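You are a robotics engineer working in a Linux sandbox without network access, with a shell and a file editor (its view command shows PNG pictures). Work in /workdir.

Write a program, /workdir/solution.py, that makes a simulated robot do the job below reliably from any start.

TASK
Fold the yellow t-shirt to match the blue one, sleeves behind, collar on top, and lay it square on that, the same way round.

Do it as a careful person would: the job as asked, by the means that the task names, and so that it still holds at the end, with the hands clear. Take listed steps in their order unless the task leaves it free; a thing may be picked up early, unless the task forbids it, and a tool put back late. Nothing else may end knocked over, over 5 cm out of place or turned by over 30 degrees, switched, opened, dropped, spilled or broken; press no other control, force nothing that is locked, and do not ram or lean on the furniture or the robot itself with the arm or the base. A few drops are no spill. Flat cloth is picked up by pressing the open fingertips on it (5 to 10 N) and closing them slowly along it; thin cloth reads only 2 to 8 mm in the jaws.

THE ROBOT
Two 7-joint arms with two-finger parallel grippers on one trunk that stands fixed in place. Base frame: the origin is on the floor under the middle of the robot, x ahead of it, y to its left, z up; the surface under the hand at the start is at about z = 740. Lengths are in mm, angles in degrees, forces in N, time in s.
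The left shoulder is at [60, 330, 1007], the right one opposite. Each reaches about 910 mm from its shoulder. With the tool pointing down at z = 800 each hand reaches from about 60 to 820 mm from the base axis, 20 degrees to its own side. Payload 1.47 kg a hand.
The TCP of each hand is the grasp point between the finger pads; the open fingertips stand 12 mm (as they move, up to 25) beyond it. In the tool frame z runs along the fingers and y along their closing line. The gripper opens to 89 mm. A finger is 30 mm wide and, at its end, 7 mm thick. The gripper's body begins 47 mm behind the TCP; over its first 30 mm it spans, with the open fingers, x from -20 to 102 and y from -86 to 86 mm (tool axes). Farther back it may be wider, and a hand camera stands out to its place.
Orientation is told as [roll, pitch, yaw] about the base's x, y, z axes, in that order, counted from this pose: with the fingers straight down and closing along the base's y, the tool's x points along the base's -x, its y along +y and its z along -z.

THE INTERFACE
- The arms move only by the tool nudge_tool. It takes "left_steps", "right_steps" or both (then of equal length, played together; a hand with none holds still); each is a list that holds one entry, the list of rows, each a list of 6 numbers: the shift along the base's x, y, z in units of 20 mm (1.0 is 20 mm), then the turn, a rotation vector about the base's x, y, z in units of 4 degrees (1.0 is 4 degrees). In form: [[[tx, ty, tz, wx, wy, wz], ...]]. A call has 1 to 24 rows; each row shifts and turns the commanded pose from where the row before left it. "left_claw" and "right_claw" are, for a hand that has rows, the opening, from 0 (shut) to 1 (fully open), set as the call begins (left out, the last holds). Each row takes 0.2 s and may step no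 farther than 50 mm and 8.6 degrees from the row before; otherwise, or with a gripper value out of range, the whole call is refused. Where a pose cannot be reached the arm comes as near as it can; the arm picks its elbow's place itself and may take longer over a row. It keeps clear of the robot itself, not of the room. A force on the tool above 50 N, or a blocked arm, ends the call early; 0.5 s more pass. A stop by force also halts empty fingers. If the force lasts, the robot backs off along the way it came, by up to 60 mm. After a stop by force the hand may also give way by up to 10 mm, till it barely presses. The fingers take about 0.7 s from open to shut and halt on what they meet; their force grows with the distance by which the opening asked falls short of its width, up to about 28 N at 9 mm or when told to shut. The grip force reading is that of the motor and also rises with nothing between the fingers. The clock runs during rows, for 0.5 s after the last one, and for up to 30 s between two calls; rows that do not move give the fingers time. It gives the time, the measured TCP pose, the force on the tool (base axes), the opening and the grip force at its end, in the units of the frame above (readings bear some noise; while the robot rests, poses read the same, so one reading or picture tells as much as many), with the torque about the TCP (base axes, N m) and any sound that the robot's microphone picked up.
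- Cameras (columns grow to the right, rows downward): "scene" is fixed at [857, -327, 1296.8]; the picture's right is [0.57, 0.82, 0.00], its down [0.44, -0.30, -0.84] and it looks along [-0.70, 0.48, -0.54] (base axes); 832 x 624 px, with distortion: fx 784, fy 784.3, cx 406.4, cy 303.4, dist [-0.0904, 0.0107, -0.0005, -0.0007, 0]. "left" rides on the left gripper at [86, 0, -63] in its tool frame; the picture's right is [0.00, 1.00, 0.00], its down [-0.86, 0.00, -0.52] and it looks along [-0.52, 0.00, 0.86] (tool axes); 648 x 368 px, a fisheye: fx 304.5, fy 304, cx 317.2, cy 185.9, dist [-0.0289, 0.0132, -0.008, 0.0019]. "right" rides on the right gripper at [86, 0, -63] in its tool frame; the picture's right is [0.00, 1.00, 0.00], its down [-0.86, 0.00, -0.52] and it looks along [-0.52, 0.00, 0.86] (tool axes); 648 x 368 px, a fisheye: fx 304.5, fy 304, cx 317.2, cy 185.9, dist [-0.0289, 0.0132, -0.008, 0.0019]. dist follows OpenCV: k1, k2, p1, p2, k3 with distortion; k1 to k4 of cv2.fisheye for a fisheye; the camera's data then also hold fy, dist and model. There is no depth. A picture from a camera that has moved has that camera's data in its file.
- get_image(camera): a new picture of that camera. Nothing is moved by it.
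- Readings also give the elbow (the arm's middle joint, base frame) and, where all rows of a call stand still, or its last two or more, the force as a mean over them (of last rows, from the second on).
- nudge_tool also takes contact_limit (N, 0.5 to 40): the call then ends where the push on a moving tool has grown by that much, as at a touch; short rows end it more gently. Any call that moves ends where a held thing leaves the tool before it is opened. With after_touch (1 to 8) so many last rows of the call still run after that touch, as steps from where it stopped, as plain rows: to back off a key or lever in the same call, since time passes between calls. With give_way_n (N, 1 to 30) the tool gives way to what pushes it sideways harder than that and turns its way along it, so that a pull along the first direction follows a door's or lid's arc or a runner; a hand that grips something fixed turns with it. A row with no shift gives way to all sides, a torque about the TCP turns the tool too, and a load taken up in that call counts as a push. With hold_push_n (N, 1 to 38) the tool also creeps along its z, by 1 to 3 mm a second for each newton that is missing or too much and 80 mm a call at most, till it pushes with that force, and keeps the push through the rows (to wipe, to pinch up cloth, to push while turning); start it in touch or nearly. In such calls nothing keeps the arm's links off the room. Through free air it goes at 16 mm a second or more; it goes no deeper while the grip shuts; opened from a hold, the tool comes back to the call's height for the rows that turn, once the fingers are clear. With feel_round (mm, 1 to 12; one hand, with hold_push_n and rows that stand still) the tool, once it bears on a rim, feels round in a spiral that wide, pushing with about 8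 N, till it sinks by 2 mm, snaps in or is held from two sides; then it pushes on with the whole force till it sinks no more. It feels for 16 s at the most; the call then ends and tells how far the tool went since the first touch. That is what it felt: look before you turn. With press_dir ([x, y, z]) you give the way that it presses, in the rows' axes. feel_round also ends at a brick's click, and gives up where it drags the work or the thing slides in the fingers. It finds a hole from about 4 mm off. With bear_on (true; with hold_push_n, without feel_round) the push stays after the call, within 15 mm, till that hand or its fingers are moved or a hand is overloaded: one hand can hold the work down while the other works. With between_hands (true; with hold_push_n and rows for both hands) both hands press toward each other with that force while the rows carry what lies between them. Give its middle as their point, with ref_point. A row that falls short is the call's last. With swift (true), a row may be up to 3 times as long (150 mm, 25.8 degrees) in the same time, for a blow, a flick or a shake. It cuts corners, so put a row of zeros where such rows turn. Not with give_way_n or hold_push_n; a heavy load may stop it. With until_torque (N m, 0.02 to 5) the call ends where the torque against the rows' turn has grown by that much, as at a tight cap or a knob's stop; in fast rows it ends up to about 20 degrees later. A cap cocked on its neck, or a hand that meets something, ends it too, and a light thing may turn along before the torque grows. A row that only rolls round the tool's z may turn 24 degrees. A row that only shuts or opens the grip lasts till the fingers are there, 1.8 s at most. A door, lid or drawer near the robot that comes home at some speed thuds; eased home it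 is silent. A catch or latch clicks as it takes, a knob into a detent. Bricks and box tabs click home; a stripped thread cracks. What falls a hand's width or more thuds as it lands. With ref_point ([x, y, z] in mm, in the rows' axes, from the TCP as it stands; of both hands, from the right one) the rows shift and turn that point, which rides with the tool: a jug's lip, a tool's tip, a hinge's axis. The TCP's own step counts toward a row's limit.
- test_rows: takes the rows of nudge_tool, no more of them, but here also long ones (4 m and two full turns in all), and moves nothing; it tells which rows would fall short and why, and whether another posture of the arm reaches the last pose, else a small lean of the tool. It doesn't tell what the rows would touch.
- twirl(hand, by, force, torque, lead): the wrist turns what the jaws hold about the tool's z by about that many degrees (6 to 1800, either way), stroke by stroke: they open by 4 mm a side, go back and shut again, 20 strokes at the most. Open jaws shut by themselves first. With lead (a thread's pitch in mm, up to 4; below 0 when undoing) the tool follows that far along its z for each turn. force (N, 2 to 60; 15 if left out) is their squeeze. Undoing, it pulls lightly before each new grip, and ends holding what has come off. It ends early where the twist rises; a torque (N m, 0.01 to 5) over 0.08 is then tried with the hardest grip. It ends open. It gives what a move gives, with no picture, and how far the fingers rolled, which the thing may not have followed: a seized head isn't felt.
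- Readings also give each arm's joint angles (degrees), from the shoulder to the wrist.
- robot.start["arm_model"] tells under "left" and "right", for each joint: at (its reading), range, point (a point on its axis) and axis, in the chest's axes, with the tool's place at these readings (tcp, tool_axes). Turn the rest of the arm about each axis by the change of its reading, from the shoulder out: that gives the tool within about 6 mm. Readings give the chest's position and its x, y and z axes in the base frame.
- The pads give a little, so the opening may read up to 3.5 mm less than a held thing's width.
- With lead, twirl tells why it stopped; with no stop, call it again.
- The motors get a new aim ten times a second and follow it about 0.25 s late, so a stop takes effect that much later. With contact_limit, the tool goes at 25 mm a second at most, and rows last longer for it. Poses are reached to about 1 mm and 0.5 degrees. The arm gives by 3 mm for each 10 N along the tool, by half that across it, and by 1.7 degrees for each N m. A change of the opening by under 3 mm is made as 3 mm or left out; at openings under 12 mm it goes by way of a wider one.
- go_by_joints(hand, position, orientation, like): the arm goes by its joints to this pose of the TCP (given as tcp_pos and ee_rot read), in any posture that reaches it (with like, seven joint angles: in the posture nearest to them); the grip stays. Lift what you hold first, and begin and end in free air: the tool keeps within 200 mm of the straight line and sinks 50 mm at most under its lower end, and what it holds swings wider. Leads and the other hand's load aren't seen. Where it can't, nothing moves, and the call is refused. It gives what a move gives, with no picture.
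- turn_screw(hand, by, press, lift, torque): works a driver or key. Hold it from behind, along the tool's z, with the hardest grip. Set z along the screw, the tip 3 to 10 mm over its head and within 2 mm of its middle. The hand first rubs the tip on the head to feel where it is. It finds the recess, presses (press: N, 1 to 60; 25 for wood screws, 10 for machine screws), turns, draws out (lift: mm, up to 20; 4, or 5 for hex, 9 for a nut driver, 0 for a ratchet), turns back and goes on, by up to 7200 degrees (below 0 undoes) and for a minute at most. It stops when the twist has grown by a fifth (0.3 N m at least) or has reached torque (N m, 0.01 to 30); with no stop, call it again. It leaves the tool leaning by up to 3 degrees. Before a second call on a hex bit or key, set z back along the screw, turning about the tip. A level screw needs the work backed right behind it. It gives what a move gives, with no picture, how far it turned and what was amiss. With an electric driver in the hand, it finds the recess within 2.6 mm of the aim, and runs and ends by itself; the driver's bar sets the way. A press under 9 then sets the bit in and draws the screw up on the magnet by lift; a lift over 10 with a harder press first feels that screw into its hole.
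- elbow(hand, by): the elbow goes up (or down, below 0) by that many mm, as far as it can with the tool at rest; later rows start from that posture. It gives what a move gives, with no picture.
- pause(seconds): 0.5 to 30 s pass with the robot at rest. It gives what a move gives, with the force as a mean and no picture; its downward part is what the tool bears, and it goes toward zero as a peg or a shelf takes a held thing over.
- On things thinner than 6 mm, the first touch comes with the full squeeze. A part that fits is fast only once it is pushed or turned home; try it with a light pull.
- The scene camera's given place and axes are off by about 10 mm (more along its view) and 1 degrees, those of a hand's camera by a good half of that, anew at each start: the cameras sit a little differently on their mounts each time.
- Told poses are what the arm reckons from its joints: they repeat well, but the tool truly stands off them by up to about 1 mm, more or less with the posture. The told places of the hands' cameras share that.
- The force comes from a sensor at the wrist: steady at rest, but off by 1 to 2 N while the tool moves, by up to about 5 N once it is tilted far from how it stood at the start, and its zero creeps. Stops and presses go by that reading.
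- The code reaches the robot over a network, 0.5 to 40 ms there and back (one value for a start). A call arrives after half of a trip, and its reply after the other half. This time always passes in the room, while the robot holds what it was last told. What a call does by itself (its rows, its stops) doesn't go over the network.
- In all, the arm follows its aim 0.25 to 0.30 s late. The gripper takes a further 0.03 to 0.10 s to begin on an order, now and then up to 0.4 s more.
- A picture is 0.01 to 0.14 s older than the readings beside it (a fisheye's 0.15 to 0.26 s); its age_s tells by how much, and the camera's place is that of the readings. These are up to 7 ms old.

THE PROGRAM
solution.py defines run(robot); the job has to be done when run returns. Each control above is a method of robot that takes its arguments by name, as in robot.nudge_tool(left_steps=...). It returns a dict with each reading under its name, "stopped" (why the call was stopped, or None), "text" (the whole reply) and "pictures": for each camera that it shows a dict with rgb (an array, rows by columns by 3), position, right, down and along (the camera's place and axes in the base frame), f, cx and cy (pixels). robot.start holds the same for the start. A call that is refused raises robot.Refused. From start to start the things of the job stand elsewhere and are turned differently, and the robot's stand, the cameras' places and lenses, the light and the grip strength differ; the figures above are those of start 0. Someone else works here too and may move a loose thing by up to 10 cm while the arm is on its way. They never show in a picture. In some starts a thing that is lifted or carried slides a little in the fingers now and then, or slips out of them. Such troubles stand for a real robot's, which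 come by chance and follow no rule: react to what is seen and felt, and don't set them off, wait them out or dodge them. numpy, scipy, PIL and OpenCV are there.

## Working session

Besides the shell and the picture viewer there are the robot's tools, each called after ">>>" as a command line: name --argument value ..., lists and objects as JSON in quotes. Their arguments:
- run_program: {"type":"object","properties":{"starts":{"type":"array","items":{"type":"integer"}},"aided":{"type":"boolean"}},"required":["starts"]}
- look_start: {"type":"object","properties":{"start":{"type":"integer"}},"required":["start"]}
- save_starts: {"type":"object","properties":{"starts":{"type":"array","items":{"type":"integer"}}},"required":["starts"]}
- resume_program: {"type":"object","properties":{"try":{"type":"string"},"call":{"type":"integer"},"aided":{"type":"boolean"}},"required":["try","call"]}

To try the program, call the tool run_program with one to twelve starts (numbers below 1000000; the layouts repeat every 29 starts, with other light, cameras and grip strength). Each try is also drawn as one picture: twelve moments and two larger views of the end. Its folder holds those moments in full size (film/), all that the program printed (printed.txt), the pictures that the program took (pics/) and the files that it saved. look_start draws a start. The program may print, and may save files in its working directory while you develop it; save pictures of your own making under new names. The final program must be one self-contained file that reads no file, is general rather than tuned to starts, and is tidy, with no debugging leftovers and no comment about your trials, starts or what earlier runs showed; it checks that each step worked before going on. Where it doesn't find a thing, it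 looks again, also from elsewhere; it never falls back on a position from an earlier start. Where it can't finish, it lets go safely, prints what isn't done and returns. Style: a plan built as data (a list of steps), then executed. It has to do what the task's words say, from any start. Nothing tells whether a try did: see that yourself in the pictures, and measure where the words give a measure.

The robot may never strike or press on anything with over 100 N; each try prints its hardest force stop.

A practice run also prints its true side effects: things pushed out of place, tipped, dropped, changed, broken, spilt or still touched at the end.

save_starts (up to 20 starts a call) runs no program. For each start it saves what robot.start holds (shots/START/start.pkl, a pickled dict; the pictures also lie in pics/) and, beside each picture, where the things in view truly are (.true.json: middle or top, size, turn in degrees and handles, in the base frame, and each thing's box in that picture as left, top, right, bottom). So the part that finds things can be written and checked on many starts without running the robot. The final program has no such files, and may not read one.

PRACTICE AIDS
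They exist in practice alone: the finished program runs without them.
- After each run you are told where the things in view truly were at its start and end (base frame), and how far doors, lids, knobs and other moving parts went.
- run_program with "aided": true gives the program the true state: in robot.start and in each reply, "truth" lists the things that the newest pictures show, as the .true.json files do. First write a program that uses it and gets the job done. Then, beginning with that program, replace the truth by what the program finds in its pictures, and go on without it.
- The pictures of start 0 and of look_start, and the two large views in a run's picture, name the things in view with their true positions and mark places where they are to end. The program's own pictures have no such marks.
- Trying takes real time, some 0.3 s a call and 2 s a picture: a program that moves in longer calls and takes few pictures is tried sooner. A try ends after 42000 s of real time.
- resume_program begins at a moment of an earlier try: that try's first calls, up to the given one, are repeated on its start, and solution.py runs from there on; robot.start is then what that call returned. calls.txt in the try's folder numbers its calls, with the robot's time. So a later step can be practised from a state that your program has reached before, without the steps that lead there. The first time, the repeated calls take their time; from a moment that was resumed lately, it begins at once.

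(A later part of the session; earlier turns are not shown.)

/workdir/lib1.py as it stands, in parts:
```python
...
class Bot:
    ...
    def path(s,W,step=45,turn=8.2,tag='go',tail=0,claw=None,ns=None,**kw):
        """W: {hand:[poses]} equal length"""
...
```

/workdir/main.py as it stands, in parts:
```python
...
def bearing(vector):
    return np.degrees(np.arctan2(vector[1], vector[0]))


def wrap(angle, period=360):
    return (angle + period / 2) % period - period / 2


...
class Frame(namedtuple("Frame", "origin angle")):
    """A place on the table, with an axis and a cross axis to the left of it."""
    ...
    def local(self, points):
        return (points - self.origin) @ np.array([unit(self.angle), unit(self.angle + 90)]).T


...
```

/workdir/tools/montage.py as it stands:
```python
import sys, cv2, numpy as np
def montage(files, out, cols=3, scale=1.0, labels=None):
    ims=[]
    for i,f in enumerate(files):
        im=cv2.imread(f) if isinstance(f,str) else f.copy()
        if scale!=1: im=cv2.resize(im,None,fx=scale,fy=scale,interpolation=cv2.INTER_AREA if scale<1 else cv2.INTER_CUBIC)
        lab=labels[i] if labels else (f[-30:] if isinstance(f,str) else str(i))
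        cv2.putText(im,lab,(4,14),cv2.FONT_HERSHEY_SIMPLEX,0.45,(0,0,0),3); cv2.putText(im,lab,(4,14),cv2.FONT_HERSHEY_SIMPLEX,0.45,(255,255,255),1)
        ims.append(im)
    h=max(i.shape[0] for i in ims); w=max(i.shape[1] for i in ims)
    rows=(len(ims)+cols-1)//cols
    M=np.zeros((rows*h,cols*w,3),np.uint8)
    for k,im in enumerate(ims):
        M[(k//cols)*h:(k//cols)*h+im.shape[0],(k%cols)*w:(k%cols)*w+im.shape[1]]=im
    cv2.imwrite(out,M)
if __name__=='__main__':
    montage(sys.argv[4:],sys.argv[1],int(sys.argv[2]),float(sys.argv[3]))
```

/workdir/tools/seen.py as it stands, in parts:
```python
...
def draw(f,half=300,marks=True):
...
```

```bash
cd /workdir && python3 - <<'E'
import sys,glob; sys.path.insert(0,'tools')
from montage import montage
F=[];L=[]
for k in (1,11,18,6,17,22):
    d=f'runs/022_start{k}/pics/'
    r=sorted(glob.glob(d+'*_left.png')+glob.glob(d+'*_right.png'))
    F+=r[-2:]; L+=[f's{k} top',f's{k} side']
montage(F,'/tmp/a.png',3,1.0,L)
montage(F[0::2],'/tmp/a.png',3,1.0,L[0::2])
montage(F[1::2],'/tmp/b.png',3,1.0,L[1::2])
E
for k in 1 11 18 6 17 22; do echo "== $k"; grep -E "TRUE" runs/022_start$k/log.txt | tail -9 | cut -c1-700; done | head -40
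```

```text
== 1
   TRUE {'name': 'yellow t-shirt', 'centre': [426.0, 131.0, 962.0], 'corners': [[375.0, 213.0, 870.0], [374.0, 46.0, 872.0], [449.0, 47.0, 1032.0], [451.0, 216.0, 1032.0]], 'top_z': 1065.0, 'own_corners': [[410.0, 181.0, 853.0], [408.0, 74.0, 857.0], [421.0, 85.0, 931.0], [431.0, 162.0, 967.0]], 'lies_open': 0.09, 'neck': [429.0, 143.0, 850.0]}
   TRUE {'name': 'yellow t-shirt', 'centre': [616.0, -281.0, 941.0], 'corners': [[535.0, -349.0, 860.0], [591.0, -363.0, 943.0], [671.0, -219.0, 1003.0], [622.0, -191.0, 860.0]], 'top_z': 1042.0, 'own_corners': [[635.0, -238.0, 828.0], [577.0, -336.0, 837.0], [589.0, -322.0, 910.0], [637.0, -256.0, 944.0]], 'lies_open': 0.09, 'neck': [639.0, -281.0, 830.0]}
   TRUE {'name': 'yellow t-shirt', 'centre': [614.0, -279.0, 900.0], 'corners': [[535.0, -346.0, 817.0], [589.0, -361.0, 901.0], [666.0, -207.0, 974.0], [614.0, -188.0, 811.0]], 'top_z': 1003.0, 'own_corners': [[631.0, -232.0, 788.0], [576.0, -333.0, 795.0], [587.0, -319.0, 868.0], [634.0, -254.0, 904.0]], 'lies_open': 0.09, 'neck': [638.0, -278.0, 789.0]}
   TRUE {'name': 'yellow t-shirt', 'centre': [483.0, -216.0, 795.0], 'corners': [[375.0, -259.0, 802.0], [542.0, -335.0, 797.0], [612.0, -185.0, 798.0], [445.0, -104.0, 800.0]], 'top_z': 819.0, 'own_corners': [[602.0, -215.0, 790.0], [535.0, -313.0, 787.0], [486.0, -268.0, 790.0], [494.0, -188.0, 799.0]], 'lies_open': 0.25, 'neck': [586.0, -258.0, 786.0]}
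   TRUE {'name': 'yellow t-shirt', 'centre': [482.0, -215.0, 795.0], 'corners': [[356.0, -251.0, 800.0], [544.0, -335.0, 797.0], [611.0, -186.0, 798.0], [438.0, -98.0, 798.0]], 'top_z': 819.0, 'own_corners': [[602.0, -216.0, 789.0], [536.0, -314.0, 787.0], [487.0, -269.0, 790.0], [495.0, -189.0, 799.0]], 'lies_open': 0.28, 'neck': [586.0, -258.0, 785.0]}
   TRUE {'name': 'yellow t-shirt', 'centre': [482.0, -215.0, 795.0], 'corners': [[356.0, -251.0, 800.0], [544.0, -335.0, 797.0], [611.0, -186.0, 798.0], [438.0, -98.0, 798.0]], 'top_z': 819.0, 'own_corners': [[602.0, -216.0, 789.0], [536.0, -314.0, 787.0], [487.0, -269.0, 790.0], [495.0, -189.0, 799.0]], 'lies_open': 0.28, 'neck': [586.0, -258.0, 785.0]}
   TRUE {'name': 'yellow t-shirt', 'centre': [482.0, -215.0, 795.0], 'corners': [[356.0, -251.0, 800.0], [544.0, -335.0, 797.0], [611.0, -186.0, 798.0], [438.0, -98.0, 798.0]], 'top_z': 819.0, 'own_corners': [[602.0, -216.0, 789.0], [536.0, -314.0, 787.0], [487.0, -269.0, 790.0], [495.0, -189.0, 799.0]], 'lies_open': 0.28, 'neck': [586.0, -258.0, 785.0]}
   TRUE {'name': 'yellow t-shirt', 'centre': [482.0, -215.0, 795.0], 'corners': [[356.0, -251.0, 800.0], [544.0, -335.0, 797.0], [611.0, -186.0, 798.0], [438.0, -98.0, 798.0]], 'top_z': 819.0, 'own_corners': [[602.0, -216.0, 789.0], [536.0, -314.0, 787.0], [487.0, -269.0, 790.0], [495.0, -189.0, 799.0]], 'lies_open': 0.28, 'neck': [586.0, -258.0, 785.0]}
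   TRUE {'name': 'folded blue t-shirt', 'centre': [508.0, -228.0, 771.0], 'size': [189.0, 229.0, 21.0], 'yaw': -117.0, 'tilt': 0, 'foot_top_z': [761.0, 782.0]}
== 11
   TRUE {'name': 'yellow t-shirt', 'centre': [422.0, 47.0, 972.0], 'corners': [[376.0, 129.0, 906.0], [388.0, -35.0, 885.0], [456.0, -26.0, 1009.0], [438.0, 134.0, 1039.0]], 'top_z': 1063.0, 'own_corners': [[408.0, 95.0, 861.0], [413.0, 16.0, 862.0], [423.0, -8.0, 931.0], [431.0, 26.0, 951.0]], 'lies_open': 0.09, 'neck': [430.0, 56.0, 866.0]}
   TRUE {'name': 'yellow t-shirt', 'centre': [572.0, -299.0, 951.0], 'corners': [[504.0, -363.0, 864.0], [566.0, -377.0, 993.0], [618.0, -220.0, 1011.0], [574.0, -210.0, 879.0]], 'top_z': 1045.0, 'own_corners': [[589.0, -258.0, 838.0], [554.0, -338.0, 840.0], [547.0, -354.0, 911.0], [572.0, -323.0, 930.0]], 'lies_open': 0.08, 'neck': [590.0, -301.0, 847.0]}
   TRUE {'name': 'yellow t-shirt', 'centre': [568.0, -296.0, 910.0], 'corners': [[498.0, -358.0, 824.0], [564.0, -375.0, 951.0], [618.0, -219.0, 971.0], [567.0, -204.0, 841.0]], 'top_z': 1004.0, 'own_corners': [[581.0, -250.0, 798.0], [546.0, -331.0, 799.0], [542.0, -349.0, 870.0], [568.0, -319.0, 888.0]], 'lies_open': 0.09, 'neck': [580.0, -294.0, 806.0]}
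   TRUE {'name': 'yellow t-shirt', 'centre': [421.0, -240.0, 796.0], 'corners': [[333.0, -295.0, 793.0], [499.0, -346.0, 790.0], [534.0, -171.0, 797.0], [387.0, -141.0, 817.0]], 'top_z': 827.0, 'own_corners': [[535.0, -227.0, 789.0], [490.0, -312.0, 787.0], [436.0, -309.0, 798.0], [436.0, -269.0, 807.0]], 'lies_open': 0.22, 'neck': [522.0, -270.0, 784.0]}
   TRUE {'name': 'yellow t-shirt', 'centre': [414.0, -237.0, 794.0], 'corners': [[304.0, -286.0, 790.0], [492.0, -346.0, 792.0], [534.0, -175.0, 798.0], [364.0, -125.0, 788.0]], 'top_z': 819.0, 'own_corners': [[534.0, -228.0, 788.0], [490.0, -312.0, 786.0], [433.0, -308.0, 797.0], [431.0, -268.0, 806.0]], 'lies_open': 0.26, 'neck': [516.0, -272.0, 784.0]}
   TRUE {'name': 'yellow t-shirt', 'centre': [414.0, -237.0, 794.0], 'corners': [[304.0, -286.0, 790.0], [492.0, -346.0, 792.0], [534.0, -175.0, 798.0], [364.0, -125.0, 788.0]], 'top_z': 819.0, 'own_corners': [[534.0, -228.0, 788.0], [490.0, -312.0, 786.0], [433.0, -308.0, 797.0], [431.0, -268.0, 806.0]], 'lies_open': 0.26, 'neck': [516.0, -272.0, 784.0]}
   TRUE {'name': 'yellow t-shirt', 'centre': [414.0, -237.0, 794.0], 'corners': [[304.0, -286.0, 790.0], [492.0, -346.0, 792.0], [534.0, -175.0, 798.0], [364.0, -125.0, 788.0]], 'top_z': 819.0, 'own_corners': [[534.0, -228.0, 788.0], [490.0, -312.0, 786.0], [433.0, -308.0, 797.0], [431.0, -268.0, 806.0]], 'lies_open': 0.26, 'neck': [516.0, -272.0, 784.0]}
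   TRUE {'name': 'yellow t-shirt', 'centre': [414.0, -237.0, 794.0], 'corners': [[304.0, -286.0, 790.0], [492.0, -346.0, 792.0], [534.0, -175.0, 798.0], [364.0, -125.0, 788.0]], 'top_z': 819.0, 'own_corners': [[534.0, -228.0, 788.0], [490.0, -312.0, 786.0], [433.0, -308.0, 797.0], [431.0, -268.0, 806.0]], 'lies_open': 0.26, 'neck': [516.0, -272.0, 784.0]}
   TRUE {'name': 'folded blue t-shirt', 'centre': [463.0, -257.0, 771.0], 'size': [189.0, 229.0, 21.0], 'yaw': -110.0, 'tilt': 0, 'foot_top_z': [761.0, 782.0]}
== 18
   TRUE {'name': 'yellow t-shirt', 'centre': [465.0, 13.0, 960.0], 'corners': [[412.0, -78.0, 876.0], [467.0, -85.0, 905.0], [502.0, 98.0, 1020.0], [437.0, 130.0, 904.0]], 'top_z': 1065.0, 'own_corners': [[469.0, 107.0, 870.0], [443.0, -62.0, 852.0], [456.0, 12.0, 904.0], [457.0, 50.0, 918.0]], 'lies_open': 0.1, 'neck': [478.0, 1.0, 848.0]}
   TRUE {'name': 'yellow t-shirt', 'centre': [584.0, -306.0, 942.0], 'corners': [[508.0, -384.0, 860.0], [559.0, -406.0, 869.0], [642.0, -237.0, 943.0], [583.0, -193.0, 876.0]], 'top_z': 1051.0, 'own_corners': [[622.0, -217.0, 846.0], [545.0, -383.0, 837.0], [580.0, -302.0, 886.0], [593.0, -271.0, 899.0]], 'lies_open': 0.1, 'neck': [604.0, -327.0, 834.0]}
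   TRUE {'name': 'yellow t-shirt', 'centre': [661.0, -343.0, 901.0], 'corners': [[552.0, -395.0, 822.0], [620.0, -435.0, 840.0], [724.0, -275.0, 926.0], [650.0, -239.0, 835.0]], 'top_z': 1008.0, 'own_corners': [[679.0, -266.0, 798.0], [585.0, -395.0, 798.0], [650.0, -331.0, 847.0], [676.0, -319.0, 859.0]], 'lies_open': 0.12, 'neck': [678.0, -358.0, 793.0]}
   TRUE {'name': 'yellow t-shirt', 'centre': [593.0, -310.0, 799.0], 'corners': [[482.0, -347.0, 804.0], [636.0, -446.0, 802.0], [713.0, -272.0, 795.0], [553.0, -199.0, 804.0]], 'top_z': 828.0, 'own_corners': [[686.0, -263.0, 784.0], [610.0, -420.0, 783.0], [637.0, -325.0, 790.0], [644.0, -294.0, 794.0]], 'lies_open': 0.26, 'neck': [667.0, -358.0, 783.0]}
   TRUE {'name': 'yellow t-shirt', 'centre': [591.0, -310.0, 798.0], 'corners': [[465.0, -340.0, 796.0], [634.0, -448.0, 800.0], [716.0, -280.0, 786.0], [550.0, -189.0, 791.0]], 'top_z': 820.0, 'own_corners': [[686.0, -263.0, 784.0], [610.0, -420.0, 784.0], [637.0, -325.0, 790.0], [644.0, -295.0, 794.0]], 'lies_open': 0.28, 'neck': [664.0, -359.0, 783.0]}
   TRUE {'name': 'yellow t-shirt', 'centre': [591.0, -310.0, 798.0], 'corners': [[465.0, -340.0, 796.0], [634.0, -448.0, 800.0], [716.0, -280.0, 786.0], [550.0, -189.0, 791.0]], 'top_z': 820.0, 'own_corners': [[686.0, -263.0, 784.0], [610.0, -420.0, 784.0], [637.0, -325.0, 790.0], [644.0, -295.0, 794.0]], 'lies_open': 0.28, 'neck': [664.0, -359.0, 783.0]}
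   TRUE {'name': 'yellow t-shirt', 'centre': [591.0, -310.0, 798.0], 'corners': [[465.0, -340.0, 796.0], [634.0, -448.0, 800.0], [716.0, -280.0, 786.0], [550.0, -189.0, 791.0]], 'top_z': 820.0, 'own_corners': [[686.0, -263.0, 784.0], [610.0, -420.0, 784.0], [637.0, -325.0, 790.0], [644.0, -295.0, 794.0]], 'lies_open': 0.28, 'neck': [664.0, -359.0, 783.0]}
   TRUE {'name': 'yellow t-shirt', 'centre': [591.0, -310.0, 798.0], 'corners': [[465.0, -340.0, 796.0], [634.0, -448.0, 800.0], [716.0, -280.0, 786.0], [550.0, -189.0, 791.0]], 'top_z': 820.0, 'own_corners': [[686.0, -263.0, 784.0], [610.0, -420.0, 784.0], [637.0, -325.0, 790.0], [644.0, -295.0, 794.0]], 'lies_open': 0.28, 'neck': [664.0, -359.0, 783.0]}
   TRUE {'name': 'folded blue t-shirt', 'centre': [619.0, -328.0, 771.0], 'size': [189.0, 229.0, 21.0], 'yaw': -116.0, 'tilt': 0, 'foot_top_z': [761.0, 782.0]}
== 6
   TRUE {'name': 'yellow t-shirt', 'centre': [454.0, 141.0, 957.0], 'corners': [[404.0, 227.0, 891.0], [412.0, 64.0, 876.0], [477.0, 55.0, 1021.0], [458.0, 234.0, 1046.0]], 'top_z': 1064.0, 'own_corners': [[433.0, 199.0, 848.0], [450.0, 95.0, 857.0], [443.0, 134.0, 912.0], [449.0, 172.0, 925.0]], 'lies_open': 0.09, 'neck': [469.0, 139.0, 845.0]}
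   TRUE {'name': 'yellow t-shirt', 'centre': [748.0, -136.0, 936.0], 'corners': [[667.0, -80.0, 861.0], [767.0, -223.0, 870.0], [808.0, -213.0, 853.0], [717.0, -57.0, 976.0]], 'top_z': 1043.0, 'own_corners': [[708.0, -94.0, 821.0], [780.0, -179.0, 835.0], [743.0, -148.0, 888.0], [729.0, -113.0, 899.0]], 'lies_open': 0.08, 'neck': [773.0, -131.0, 830.0]}
   TRUE {'name': 'yellow t-shirt', 'centre': [746.0, -139.0, 897.0], 'corners': [[665.0, -83.0, 822.0], [763.0, -229.0, 833.0], [805.0, -216.0, 814.0], [715.0, -60.0, 936.0]], 'top_z': 1005.0, 'own_corners': [[706.0, -98.0, 783.0], [775.0, -187.0, 796.0], [741.0, -152.0, 849.0], [726.0, -116.0, 859.0]], 'lies_open': 0.09, 'neck': [771.0, -134.0, 791.0]}
   TRUE {'name': 'yellow t-shirt', 'centre': [627.0, -210.0, 796.0], 'corners': [[509.0, -169.0, 803.0], [595.0, -327.0, 810.0], [763.0, -252.0, 795.0], [664.0, -79.0, 799.0]], 'top_z': 822.0, 'own_corners': [[688.0, -108.0, 788.0], [732.0, -216.0, 794.0], [672.0, -197.0, 788.0], [637.0, -161.0, 797.0]], 'lies_open': 0.26, 'neck': [718.0, -159.0, 783.0]}
   TRUE {'name': 'yellow t-shirt', 'centre': [627.0, -211.0, 795.0], 'corners': [[502.0, -181.0, 792.0], [582.0, -335.0, 795.0], [764.0, -251.0, 793.0], [664.0, -78.0, 798.0]], 'top_z': 818.0, 'own_corners': [[688.0, -107.0, 787.0], [733.0, -215.0, 793.0], [672.0, -197.0, 788.0], [637.0, -161.0, 796.0]], 'lies_open': 0.28, 'neck': [719.0, -159.0, 783.0]}
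   TRUE {'name': 'yellow t-shirt', 'centre': [627.0, -211.0, 795.0], 'corners': [[502.0, -181.0, 792.0], [582.0, -335.0, 795.0], [764.0, -251.0, 793.0], [664.0, -78.0, 798.0]], 'top_z': 818.0, 'own_corners': [[688.0, -107.0, 787.0], [733.0, -215.0, 793.0], [672.0, -197.0, 788.0], [637.0, -161.0, 796.0]], 'lies_open': 0.28, 'neck': [719.0, -159.0, 783.0]}
   TRUE {'name': 'yellow t-shirt', 'centre': [627.0, -211.0, 795.0], 'corners': [[502.0, -181.0, 792.0], [582.0, -335.0, 795.0], [764.0, -251.0, 793.0], [664.0, -78.0, 798.0]], 'top_z': 818.0, 'own_corners': [[688.0, -107.0, 787.0], [733.0, -215.0, 793.0], [672.0, -197.0, 788.0], [637.0, -161.0, 796.0]], 'lies_open': 0.28, 'neck': [719.0, -159.0, 783.0]}
   TRUE {'name': 'yellow t-shirt', 'centre': [627.0, -211.0, 795.0], 'corners': [[502.0, -181.0, 792.0], [582.0, -335.0, 795.0], [764.0, -251.0, 793.0], [664.0, -78.0, 798.0]], 'top_z': 818.0, 'own_corners': [[688.0, -107.0, 787.0], [733.0, -215.0, 793.0], [672.0, -197.0, 788.0], [637.0, -161.0, 796.0]], 'lies_open': 0.28, 'neck': [719.0, -159.0, 783.0]}
   TRUE {'name': 'folded blue t-shirt', 'centre': [638.0, -192.0, 771.0], 'size': [189.0, 229.0, 21.0], 'yaw': -62.0, 'tilt': 0, 'foot_top_z': [761.0, 782.0]}
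```

View /tmp/a.png

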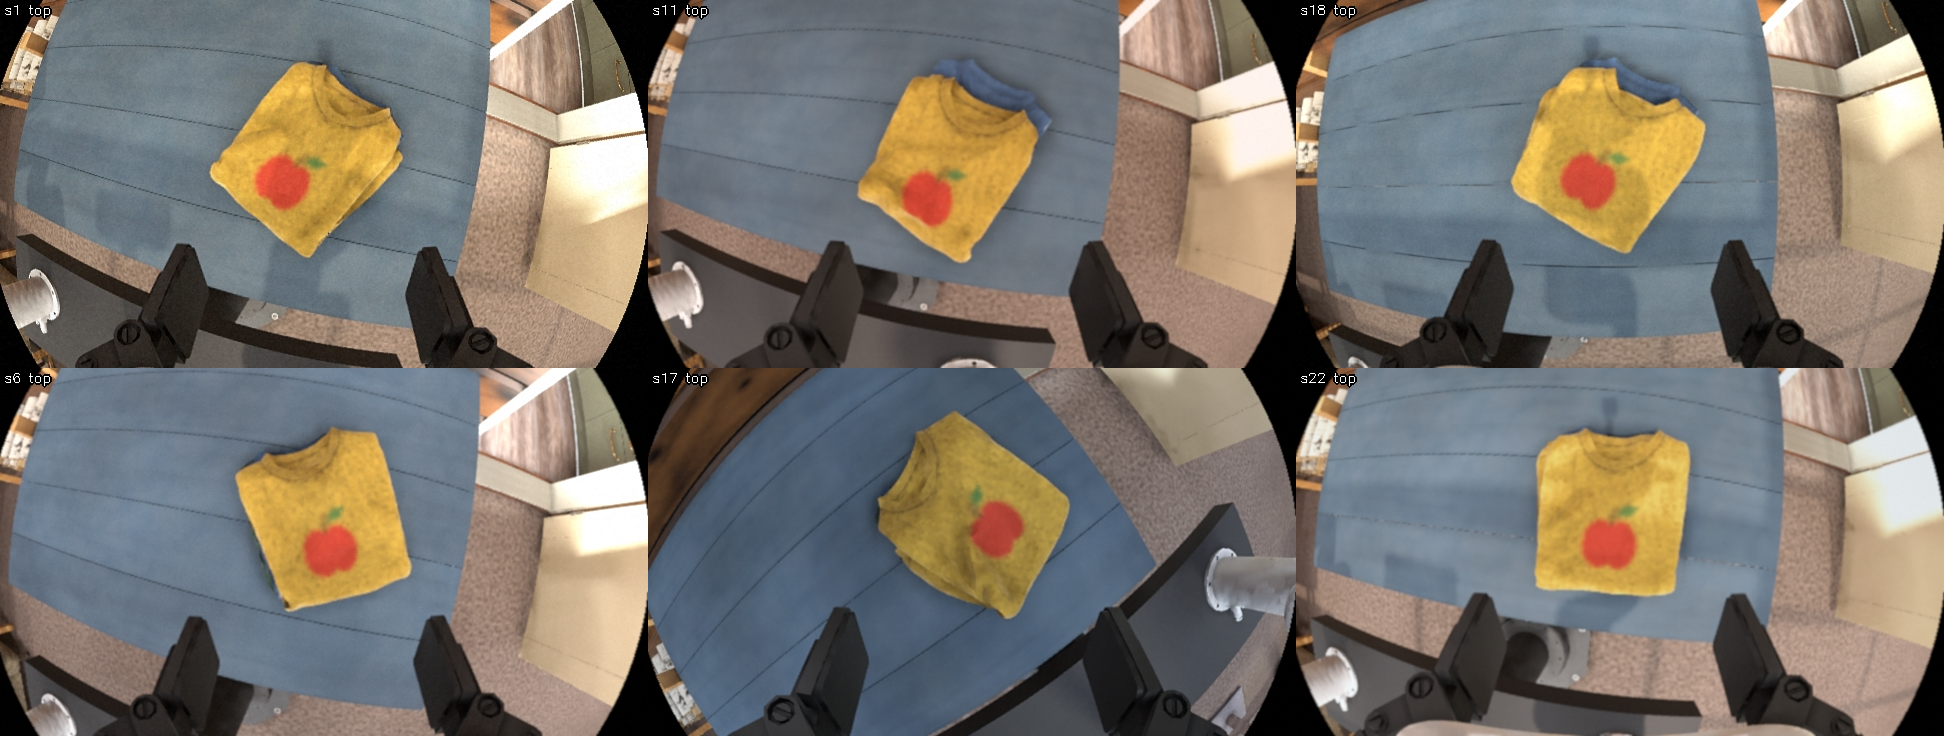

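View /tmp/b.png

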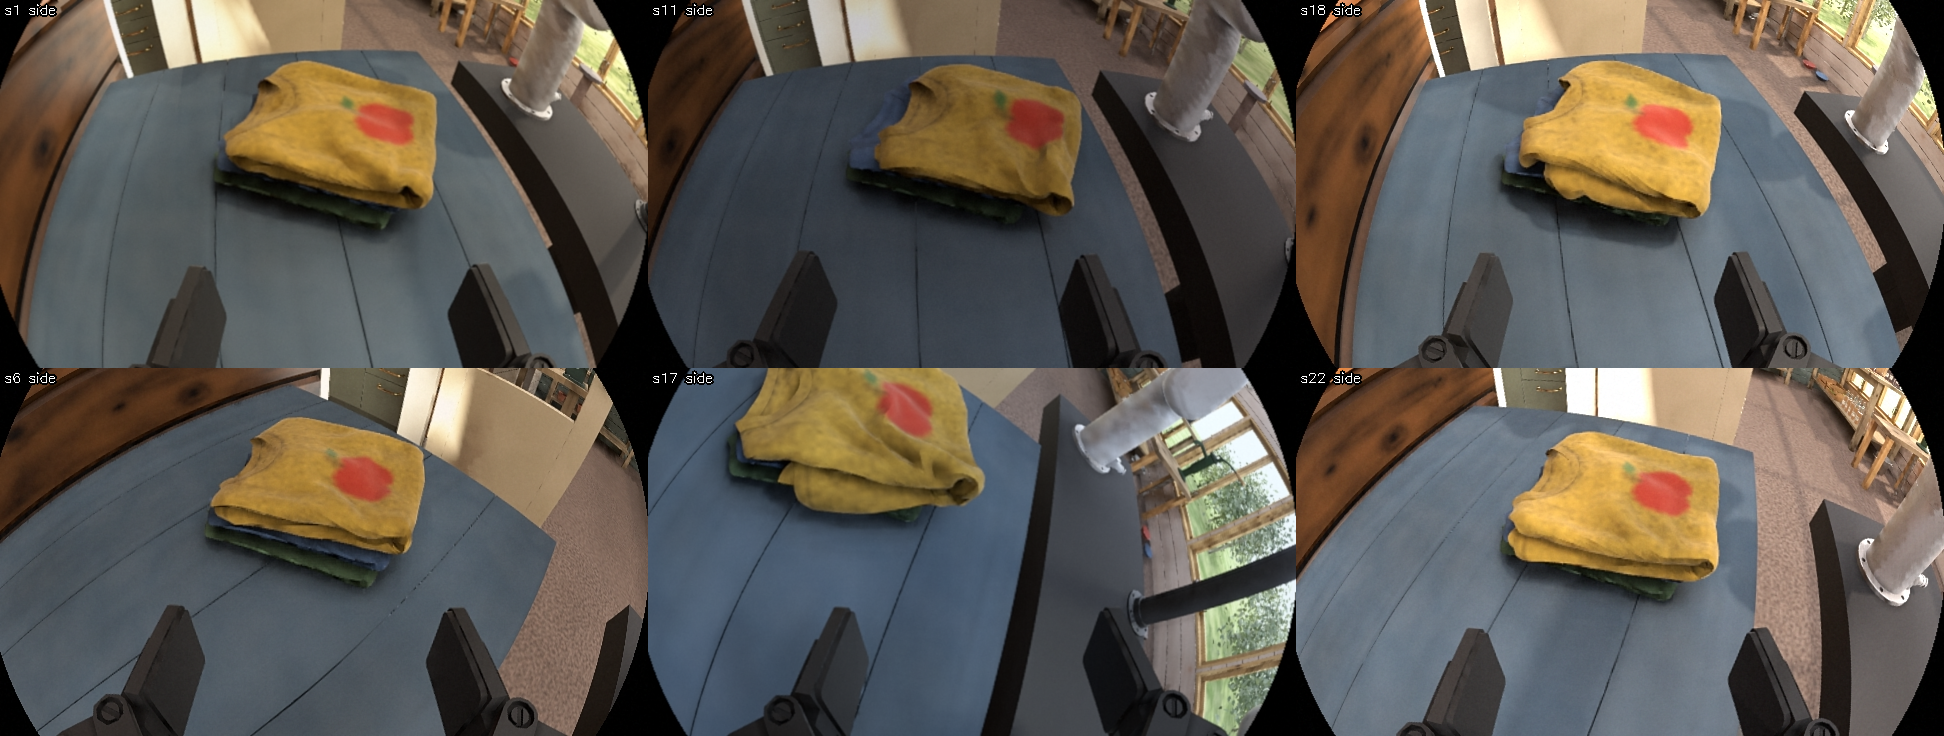

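```bash
cd /workdir && cat > tools/tr.py <<'E'
"""tr.py dir... : truth of the stack phase in the pile's frame"""
import sys,re,ast; sys.path.insert(0,'/workdir')
from main import *
def R(a): return np.round(a).astype(int).tolist()
for d in sys.argv[1:]:
    L=open(d+'/log.txt').read().splitlines()
    blue=[ast.literal_eval(l.split('TRUE ')[1]) for l in L if 'TRUE' in l and 'blue' in l]
    if not blue: print(d,'no truth'); continue
    b=blue[-1]; P=Frame(np.array(b['centre'][:2]),b['yaw']+90); print('==',d,'pile',b['centre'],b['yaw']+90)
    on=False; last=None; hand=None
    for l in L:
        if 'stack/take' in l: on=True
        if not on: continue
        if l.startswith('#') and '|' in l:
            p=[np.array(x.split()[:3],float) for x in l.split('|')[1:3]]; hand=(p[0]+p[1])/2
        if 'TRUE' in l and 'yellow' in l:
            t=ast.literal_eval(l.split('TRUE ')[1])
            if t==last or 'corners' not in t: continue
            last=t; c=P.local(np.array(t['corners'])[:,:2]); oc=np.array(t['own_corners']); n=t['neck']
            e=c[1]-c[0]; a=wrap(bearing(e),90); F=Frame(c.mean(0),a); sz=np.ptp(F.local(c),axis=0)
            print(' hand',R(P.local(hand[:2])),int(hand[2]),'| mid',R(c.mean(0)),'size',R(sz),'turn',R(a),'top',t['top_z'],'neck',R(P.local(np.array(n[:2]))),int(n[2]),'own',[R(P.local(o[:2]))+[int(o[2])] for o in oc])
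        if 'NOTE stacked' in l: print(l)
E
python3 tools/tr.py runs/022_start{1,11,18,6,17,22}
```

```text
== runs/022_start1 pile [508.0, -228.0, 771.0] -27.0
 hand [-227, 283] 1050 | mid [-248, 276] size [76, 170] turn 27 top 1065.0 neck [-239, 295] 850 own [[-273, 320, 853], [-226, 224, 857], [-220, 239, 931], [-246, 313, 967]]
 hand [119, 2] 1031 | mid [110, -3] size [100, 174] turn 13 top 1042.0 neck [141, 12] 830 own [[118, 49, 828], [111, -65, 837], [115, -47, 910], [128, 34, 944]]
 hand [118, 2] 989 | mid [104, 0] size [89, 173] turn 11 top 1003.0 neck [139, 14] 789 own [[111, 52, 788], [108, -63, 795], [112, -45, 868], [124, 34, 904]]
 hand [-102, -1] 807 | mid [-16, 0] size [186, 170] turn 3 top 819.0 neck [83, 9] 786 own [[78, 54, 790], [63, -63, 787], [-1, -46, 790], [-31, 29, 799]]
 hand [-142, -2] 901 | mid [-23, 0] size [206, 173] turn 3 top 819.0 neck [83, 9] 785 own [[78, 53, 789], [64, -64, 787], [0, -46, 790], [-29, 29, 799]]
   NOTE stacked local=[-16, -5] turn=1 size=[225, 194] pile=[221, 179] edges=[-13, 5, 17, 15] jutting=3 apple=[-52, 6] bare=0
== runs/022_start11 pile [463.0, -257.0, 771.0] -20.0
 hand [-134, 274] 1043 | mid [-151, 272] size [68, 165] turn 24 top 1063.0 neck [-138, 283] 866 own [[-172, 312, 861], [-140, 239, 862], [-123, 220, 931], [-127, 255, 951]]
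 hand [120, -2] 1025 | mid [108, 2] size [80, 165] turn 7 top 1045.0 neck [134, 2] 847 own [[119, 42, 838], [113, -45, 840], [112, -62, 911], [125, -25, 930]]
 hand [118, -1] 984 | mid [104, 4] size [82, 166] turn 6 top 1004.0 neck [123, 5] 806 own [[108, 47, 798], [103, -41, 799], [106, -59, 870], [120, -22, 888]]
 hand [-98, 1] 808 | mid [-30, 9] size [174, 178] turn 3 top 827.0 neck [60, 8] 784 own [[57, 53, 789], [44, -42, 787], [-8, -58, 798], [-21, -21, 807]]
 hand [-138, 2] 899 | mid [-45, 9] size [197, 176] turn 2 top 819.0 neck [55, 4] 784 own [[57, 52, 788], [44, -42, 786], [-11, -58, 797], [-26, -21, 806]]
   NOTE stacked local=[-33, 6] turn=-4 size=[214, 186] pile=[218, 178] edges=[-38, 13, 34, 0] jutting=7 apple=[-58, -8] bare=43
== runs/022_start18 pile [619.0, -328.0, 771.0] -26.0
 hand [-281, 234] 1053 | mid [-299, 237] size [69, 209] turn 19 top 1065.0 neck [-271, 234] 848 own [[-326, 325, 870], [-275, 162, 852], [-296, 234, 904], [-311, 269, 918]]
 hand [-44, 0] 1036 | mid [-51, 1] size [72, 205] turn 3 top 1051.0 neck [-14, -6] 834 own [[-46, 101, 846], [-42, -82, 837], [-46, 6, 886], [-48, 40, 899]]
 hand [50, 0] 994 | mid [19, 0] size [87, 191] turn -4 top 1008.0 neck [66, -1] 793 own [[27, 82, 798], [-1, -75, 798], [29, 11, 847], [47, 33, 859]]
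 hand [-104, -1] 808 | mid [-26, 1] size [203, 188] turn -7 top 828.0 neck [56, -6] 783 own [[32, 88, 784], [32, -87, 783], [15, 11, 790], [8, 42, 794]]
 hand [-143, 0] 900 | mid [-31, 0] size [210, 186] turn -7 top 820.0 neck [54, -8] 783 own [[32, 88, 784], [32, -87, 784], [15, 11, 790], [8, 41, 794]]
   NOTE stacked local=[-22, 5] turn=-11 size=[228, 208] pile=[220, 178] edges=[-24, 23, 24, 21] jutting=8 apple=[-44, -7] bare=35
== runs/022_start6 pile [638.0, -192.0, 771.0] 28.0
 hand [2, 382] 1048 | mid [-19, 392] size [64, 180] turn -25 top 1064.0 neck [6, 372] 845 own [[3, 441, 848], [-31, 342, 857], [-19, 379, 912], [4, 410, 925]]
 hand [122, 8] 1028 | mid [113, -5] size [54, 190] turn 7 top 1043.0 neck [148, -10] 830 own [[108, 54, 821], [131, -55, 835], [113, -10, 888], [117, 27, 899]]
 hand [118, 7] 989 | mid [109, -7] size [54, 188] turn 6 top 1005.0 neck [145, -11] 791 own [[104, 51, 783], [123, -60, 796], [110, -13, 849], [113, 26, 859]]
 hand [-97, -5] 806 | mid [-12, -11] size [183, 199] turn 1 top 822.0 neck [86, -8] 783 own [[84, 51, 788], [72, -65, 794], [28, -20, 788], [14, 28, 797]]
 hand [-140, -8] 899 | mid [-18, -12] size [200, 200] turn -1 top 818.0 neck [87, -9] 783 own [[84, 52, 787], [73, -65, 793], [28, -20, 788], [14, 28, 796]]
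   NOTE stacked local=[-7, -9] turn=-6 size=[230, 199] pile=[220, 176] edges=[-8, 1, 16, 27] jutting=6 apple=[-50, 2] bare=0
== runs/022_start17 pile [461.0, 20.0, 771.0] 17.0
 hand [33, 365] 1044 | mid [33, 381] size [77, 194] turn -31 top 1060.0 neck [58, 367] 833 own [[62, 445, 878], [4, 339, 840], [3, 342, 918], [29, 378, 927]]
 hand [120, 2] 1027 | mid [108, 13] size [69, 204] turn 5 top 1039.0 neck [137, 6] 815 own [[103, 83, 856], [113, -51, 824], [109, -43, 901], [110, 6, 906]]
 hand [118, 1] 985 | mid [105, 11] size [73, 203] turn 5 top 997.0 neck [134, 6] 773 own [[98, 81, 814], [107, -53, 784], [105, -45, 859], [107, 5, 865]]
 hand [-100, -2] 808 | mid [-16, -1] size [198, 192] turn 3 top 828.0 neck [97, 9] 783 own [[39, 81, 791], [71, -49, 799], [20, -46, 789], [-7, 9, 786]]
 hand [-139, -3] 900 | mid [-17, -1] size [200, 202] turn 6 top 829.0 neck [97, 9] 783 own [[40, 81, 790], [73, -48, 798], [21, -45, 789], [-7, 9, 786]]
   NOTE stacked local=[-9, 4] turn=5 size=[235, 206] pile=[221, 176] edges=[2, 20, 23, 11] jutting=8 apple=[-40, 2] bare=0
== runs/022_start22 pile [495.0, -266.0, 771.0] 2.0
 hand [-32, 316] 1048 | mid [-36, 318] size [64, 192] turn 3 top 1059.0 neck [-4, 310] 848 own [[-39, 371, 851], [-22, 257, 847], [-27, 262, 920], [-25, 291, 938]]
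 hand [120, 2] 1028 | mid [112, 1] size [49, 195] turn 0 top 1039.0 neck [144, -8] 827 own [[115, 57, 830], [115, -58, 827], [115, -51, 900], [125, -22, 917]]
 hand [117, 2] 987 | mid [105, 2] size [53, 194] turn 2 top 999.0 neck [133, -5] 785 own [[105, 58, 790], [106, -54, 785], [108, -50, 858], [118, -21, 874]]
 hand [-101, -2] 807 | mid [-16, 0] size [194, 189] turn 2 top 818.0 neck [86, -8] 784 own [[71, 64, 797], [76, -49, 797], [14, -49, 791], [2, -20, 801]]
 hand [-141, -3] 900 | mid [-19, 0] size [201, 190] turn 3 top 815.0 neck [87, -7] 783 own [[72, 64, 797], [77, -49, 796], [15, -50, 791], [3, -19, 801]]
   NOTE stacked local=[-13, -1] turn=3 size=[220, 197] pile=[218, 177] edges=[-10, 16, 13, 12] jutting=5 apple=[-45, 2] bare=0
```

```bash
cd /workdir && python3 tools/seen.py /tmp/a.png 5 0.9 runs/022_start{1,18,6,17}:4:8 runs/022_start1:-1 >/dev/null; python3 - <<'E'
import sys,glob; sys.path[:0]=['/workdir','/workdir/tools']
from seen import *
ims=[];L=[]
for k in (1,18,6,17):
    fs=sorted(glob.glob(f'runs/022_start{k}/seen*.pkl'))
    for f in fs[4:8]+fs[-2:-1]:
        im,l=draw(f,260,False); ims.append(im); L.append(l)
montage(ims,'/tmp/a.png',5,1.1,L)
E
for k in 1 11 18 6 17 22; do echo == $k; grep -E "NOTE (spread|folded)" runs/022_start$k/log.txt | head -8| cut -c1-220; done
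```

```text
== 1
   NOTE spread frame=[793.0, 267.0]@-163.1 collar=20 side=15 sleeves=[210, 137] end=384
   NOTE spread frame=[373.0, 312.0]@-68.6 collar=47 side=54 sleeves=[105, 119] end=393
   NOTE spread frame=[327.0, 129.0]@0.9 collar=9 side=8 sleeves=[194, 187] end=431
   NOTE folded frame=[327.0, 131.0]@1.6 left=[77, 87, 86, 88, 89, 88, 84, 79] right=[177, 187, 188, 156, 156, 156, 157, 151] collar=11 worst=17 end=434
   NOTE folded frame=[326.0, 122.0]@1.7 left=[79, 88, 87, 89, 90, 88, 85, 79] right=[83, 85, 85, 88, 88, 86, 83, 82] collar=7 worst=16 end=436
== 11
   NOTE spread frame=[781.0, 205.0]@-163.9 collar=24 side=17 sleeves=[211, 153] end=380
   NOTE spread frame=[665.0, 50.0]@169.3 collar=18 side=54 sleeves=[155, 124] end=352
   NOTE spread frame=[330.0, 38.0]@4.6 collar=12 side=8 sleeves=[227, 191] end=424
   NOTE folded frame=[333.0, 40.0]@5.1 left=[84, 89, 87, 87, 87, 86, 83, 76] right=[178, 192, 181, 160, 159, 156, 154, 148] collar=15 worst=15 end=427
   NOTE folded frame=[334.0, 31.0]@5.5 left=[87, 91, 89, 89, 88, 87, 85, 78] right=[87, 89, 88, 88, 90, 89, 86, 77] collar=12 worst=12 end=430
== 18
   NOTE spread frame=[798.0, 129.0]@-161.6 collar=23 side=11 sleeves=[210, 150] end=386
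   NOTE spread frame=[689.0, 73.0]@176.9 collar=37 side=42 sleeves=[153, 121] end=351
   NOTE spread frame=[356.0, 7.0]@-0.7 collar=11 side=6 sleeves=[194, 191] end=418
   NOTE folded frame=[354.0, 10.0]@0.5 left=[84, 89, 89, 89, 91, 92, 86, 70] right=[153, 190, 184, 161, 160, 157, 156, 152] collar=11 worst=11 end=423
   NOTE folded frame=[356.0, 7.0]@-1.0 left=[87, 91, 92, 93, 97, 99, 95, 83] right=[96, 98, 96, 94, 94, 92, 88, 81] collar=9 worst=17 end=432
== 6
   NOTE spread frame=[811.0, 271.0]@-159.9 collar=30 side=9 sleeves=[208, 179] end=387
   NOTE spread frame=[718.0, 83.0]@166.1 collar=19 side=62 sleeves=[143, 128] end=339
   NOTE spread frame=[349.0, 140.0]@0.5 collar=9 side=6 sleeves=[196, 235] end=431
   NOTE folded frame=[348.0, 140.0]@1.5 left=[89, 86, 83, 83, 83, 84, 81, 75] right=[151, 237, 213, 153, 154, 154, 154, 157] collar=11 worst=11 end=435
   NOTE folded frame=[354.0, 144.0]@-1.1 left=[93, 91, 87, 87, 86, 84, 82, 76] right=[95, 93, 90, 88, 87, 86, 82, 78] collar=7 worst=10 end=435
== 17
   NOTE spread frame=[748.0, 398.0]@178.2 collar=26 side=8 sleeves=[205, 159] end=388
   NOTE spread frame=[653.0, 275.0]@164.7 collar=23 side=60 sleeves=[150, 118] end=348
   NOTE spread frame=[275.0, 406.0]@-14.4 collar=14 side=8 sleeves=[220, 193] end=426
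   NOTE folded frame=[277.0, 404.0]@-14.5 left=[87, 91, 88, 86, 83, 78, 77, 73] right=[163, 190, 176, 153, 153, 151, 149, 148] collar=12 worst=12 end=431
   NOTE folded frame=[284.0, 404.0]@-16.1 left=[85, 89, 91, 90, 88, 86, 84, 80] right=[101, 82, 82, 87, 85, 85, 85, 81] collar=8 worst=16 end=426
== 22
   NOTE spread frame=[793.0, 194.0]@-159.2 collar=27 side=7 sleeves=[209, 173] end=389
   NOTE spread frame=[674.0, 17.0]@162.4 collar=17 side=68 sleeves=[141, 120] end=354
   NOTE spread frame=[339.0, 39.0]@2.9 collar=14 side=6 sleeves=[218, 200] end=429
   NOTE folded frame=[342.0, 44.0]@2.5 left=[80, 90, 92, 92, 91, 87, 84, 77] right=[177, 193, 202, 159, 159, 158, 155, 153] collar=17 worst=17 end=432
   NOTE folded frame=[341.0, 37.0]@2.9 left=[84, 94, 96, 96, 94, 91, 87, 80] right=[91, 90, 90, 89, 90, 88, 86, 79] collar=15 worst=15 end=429
```

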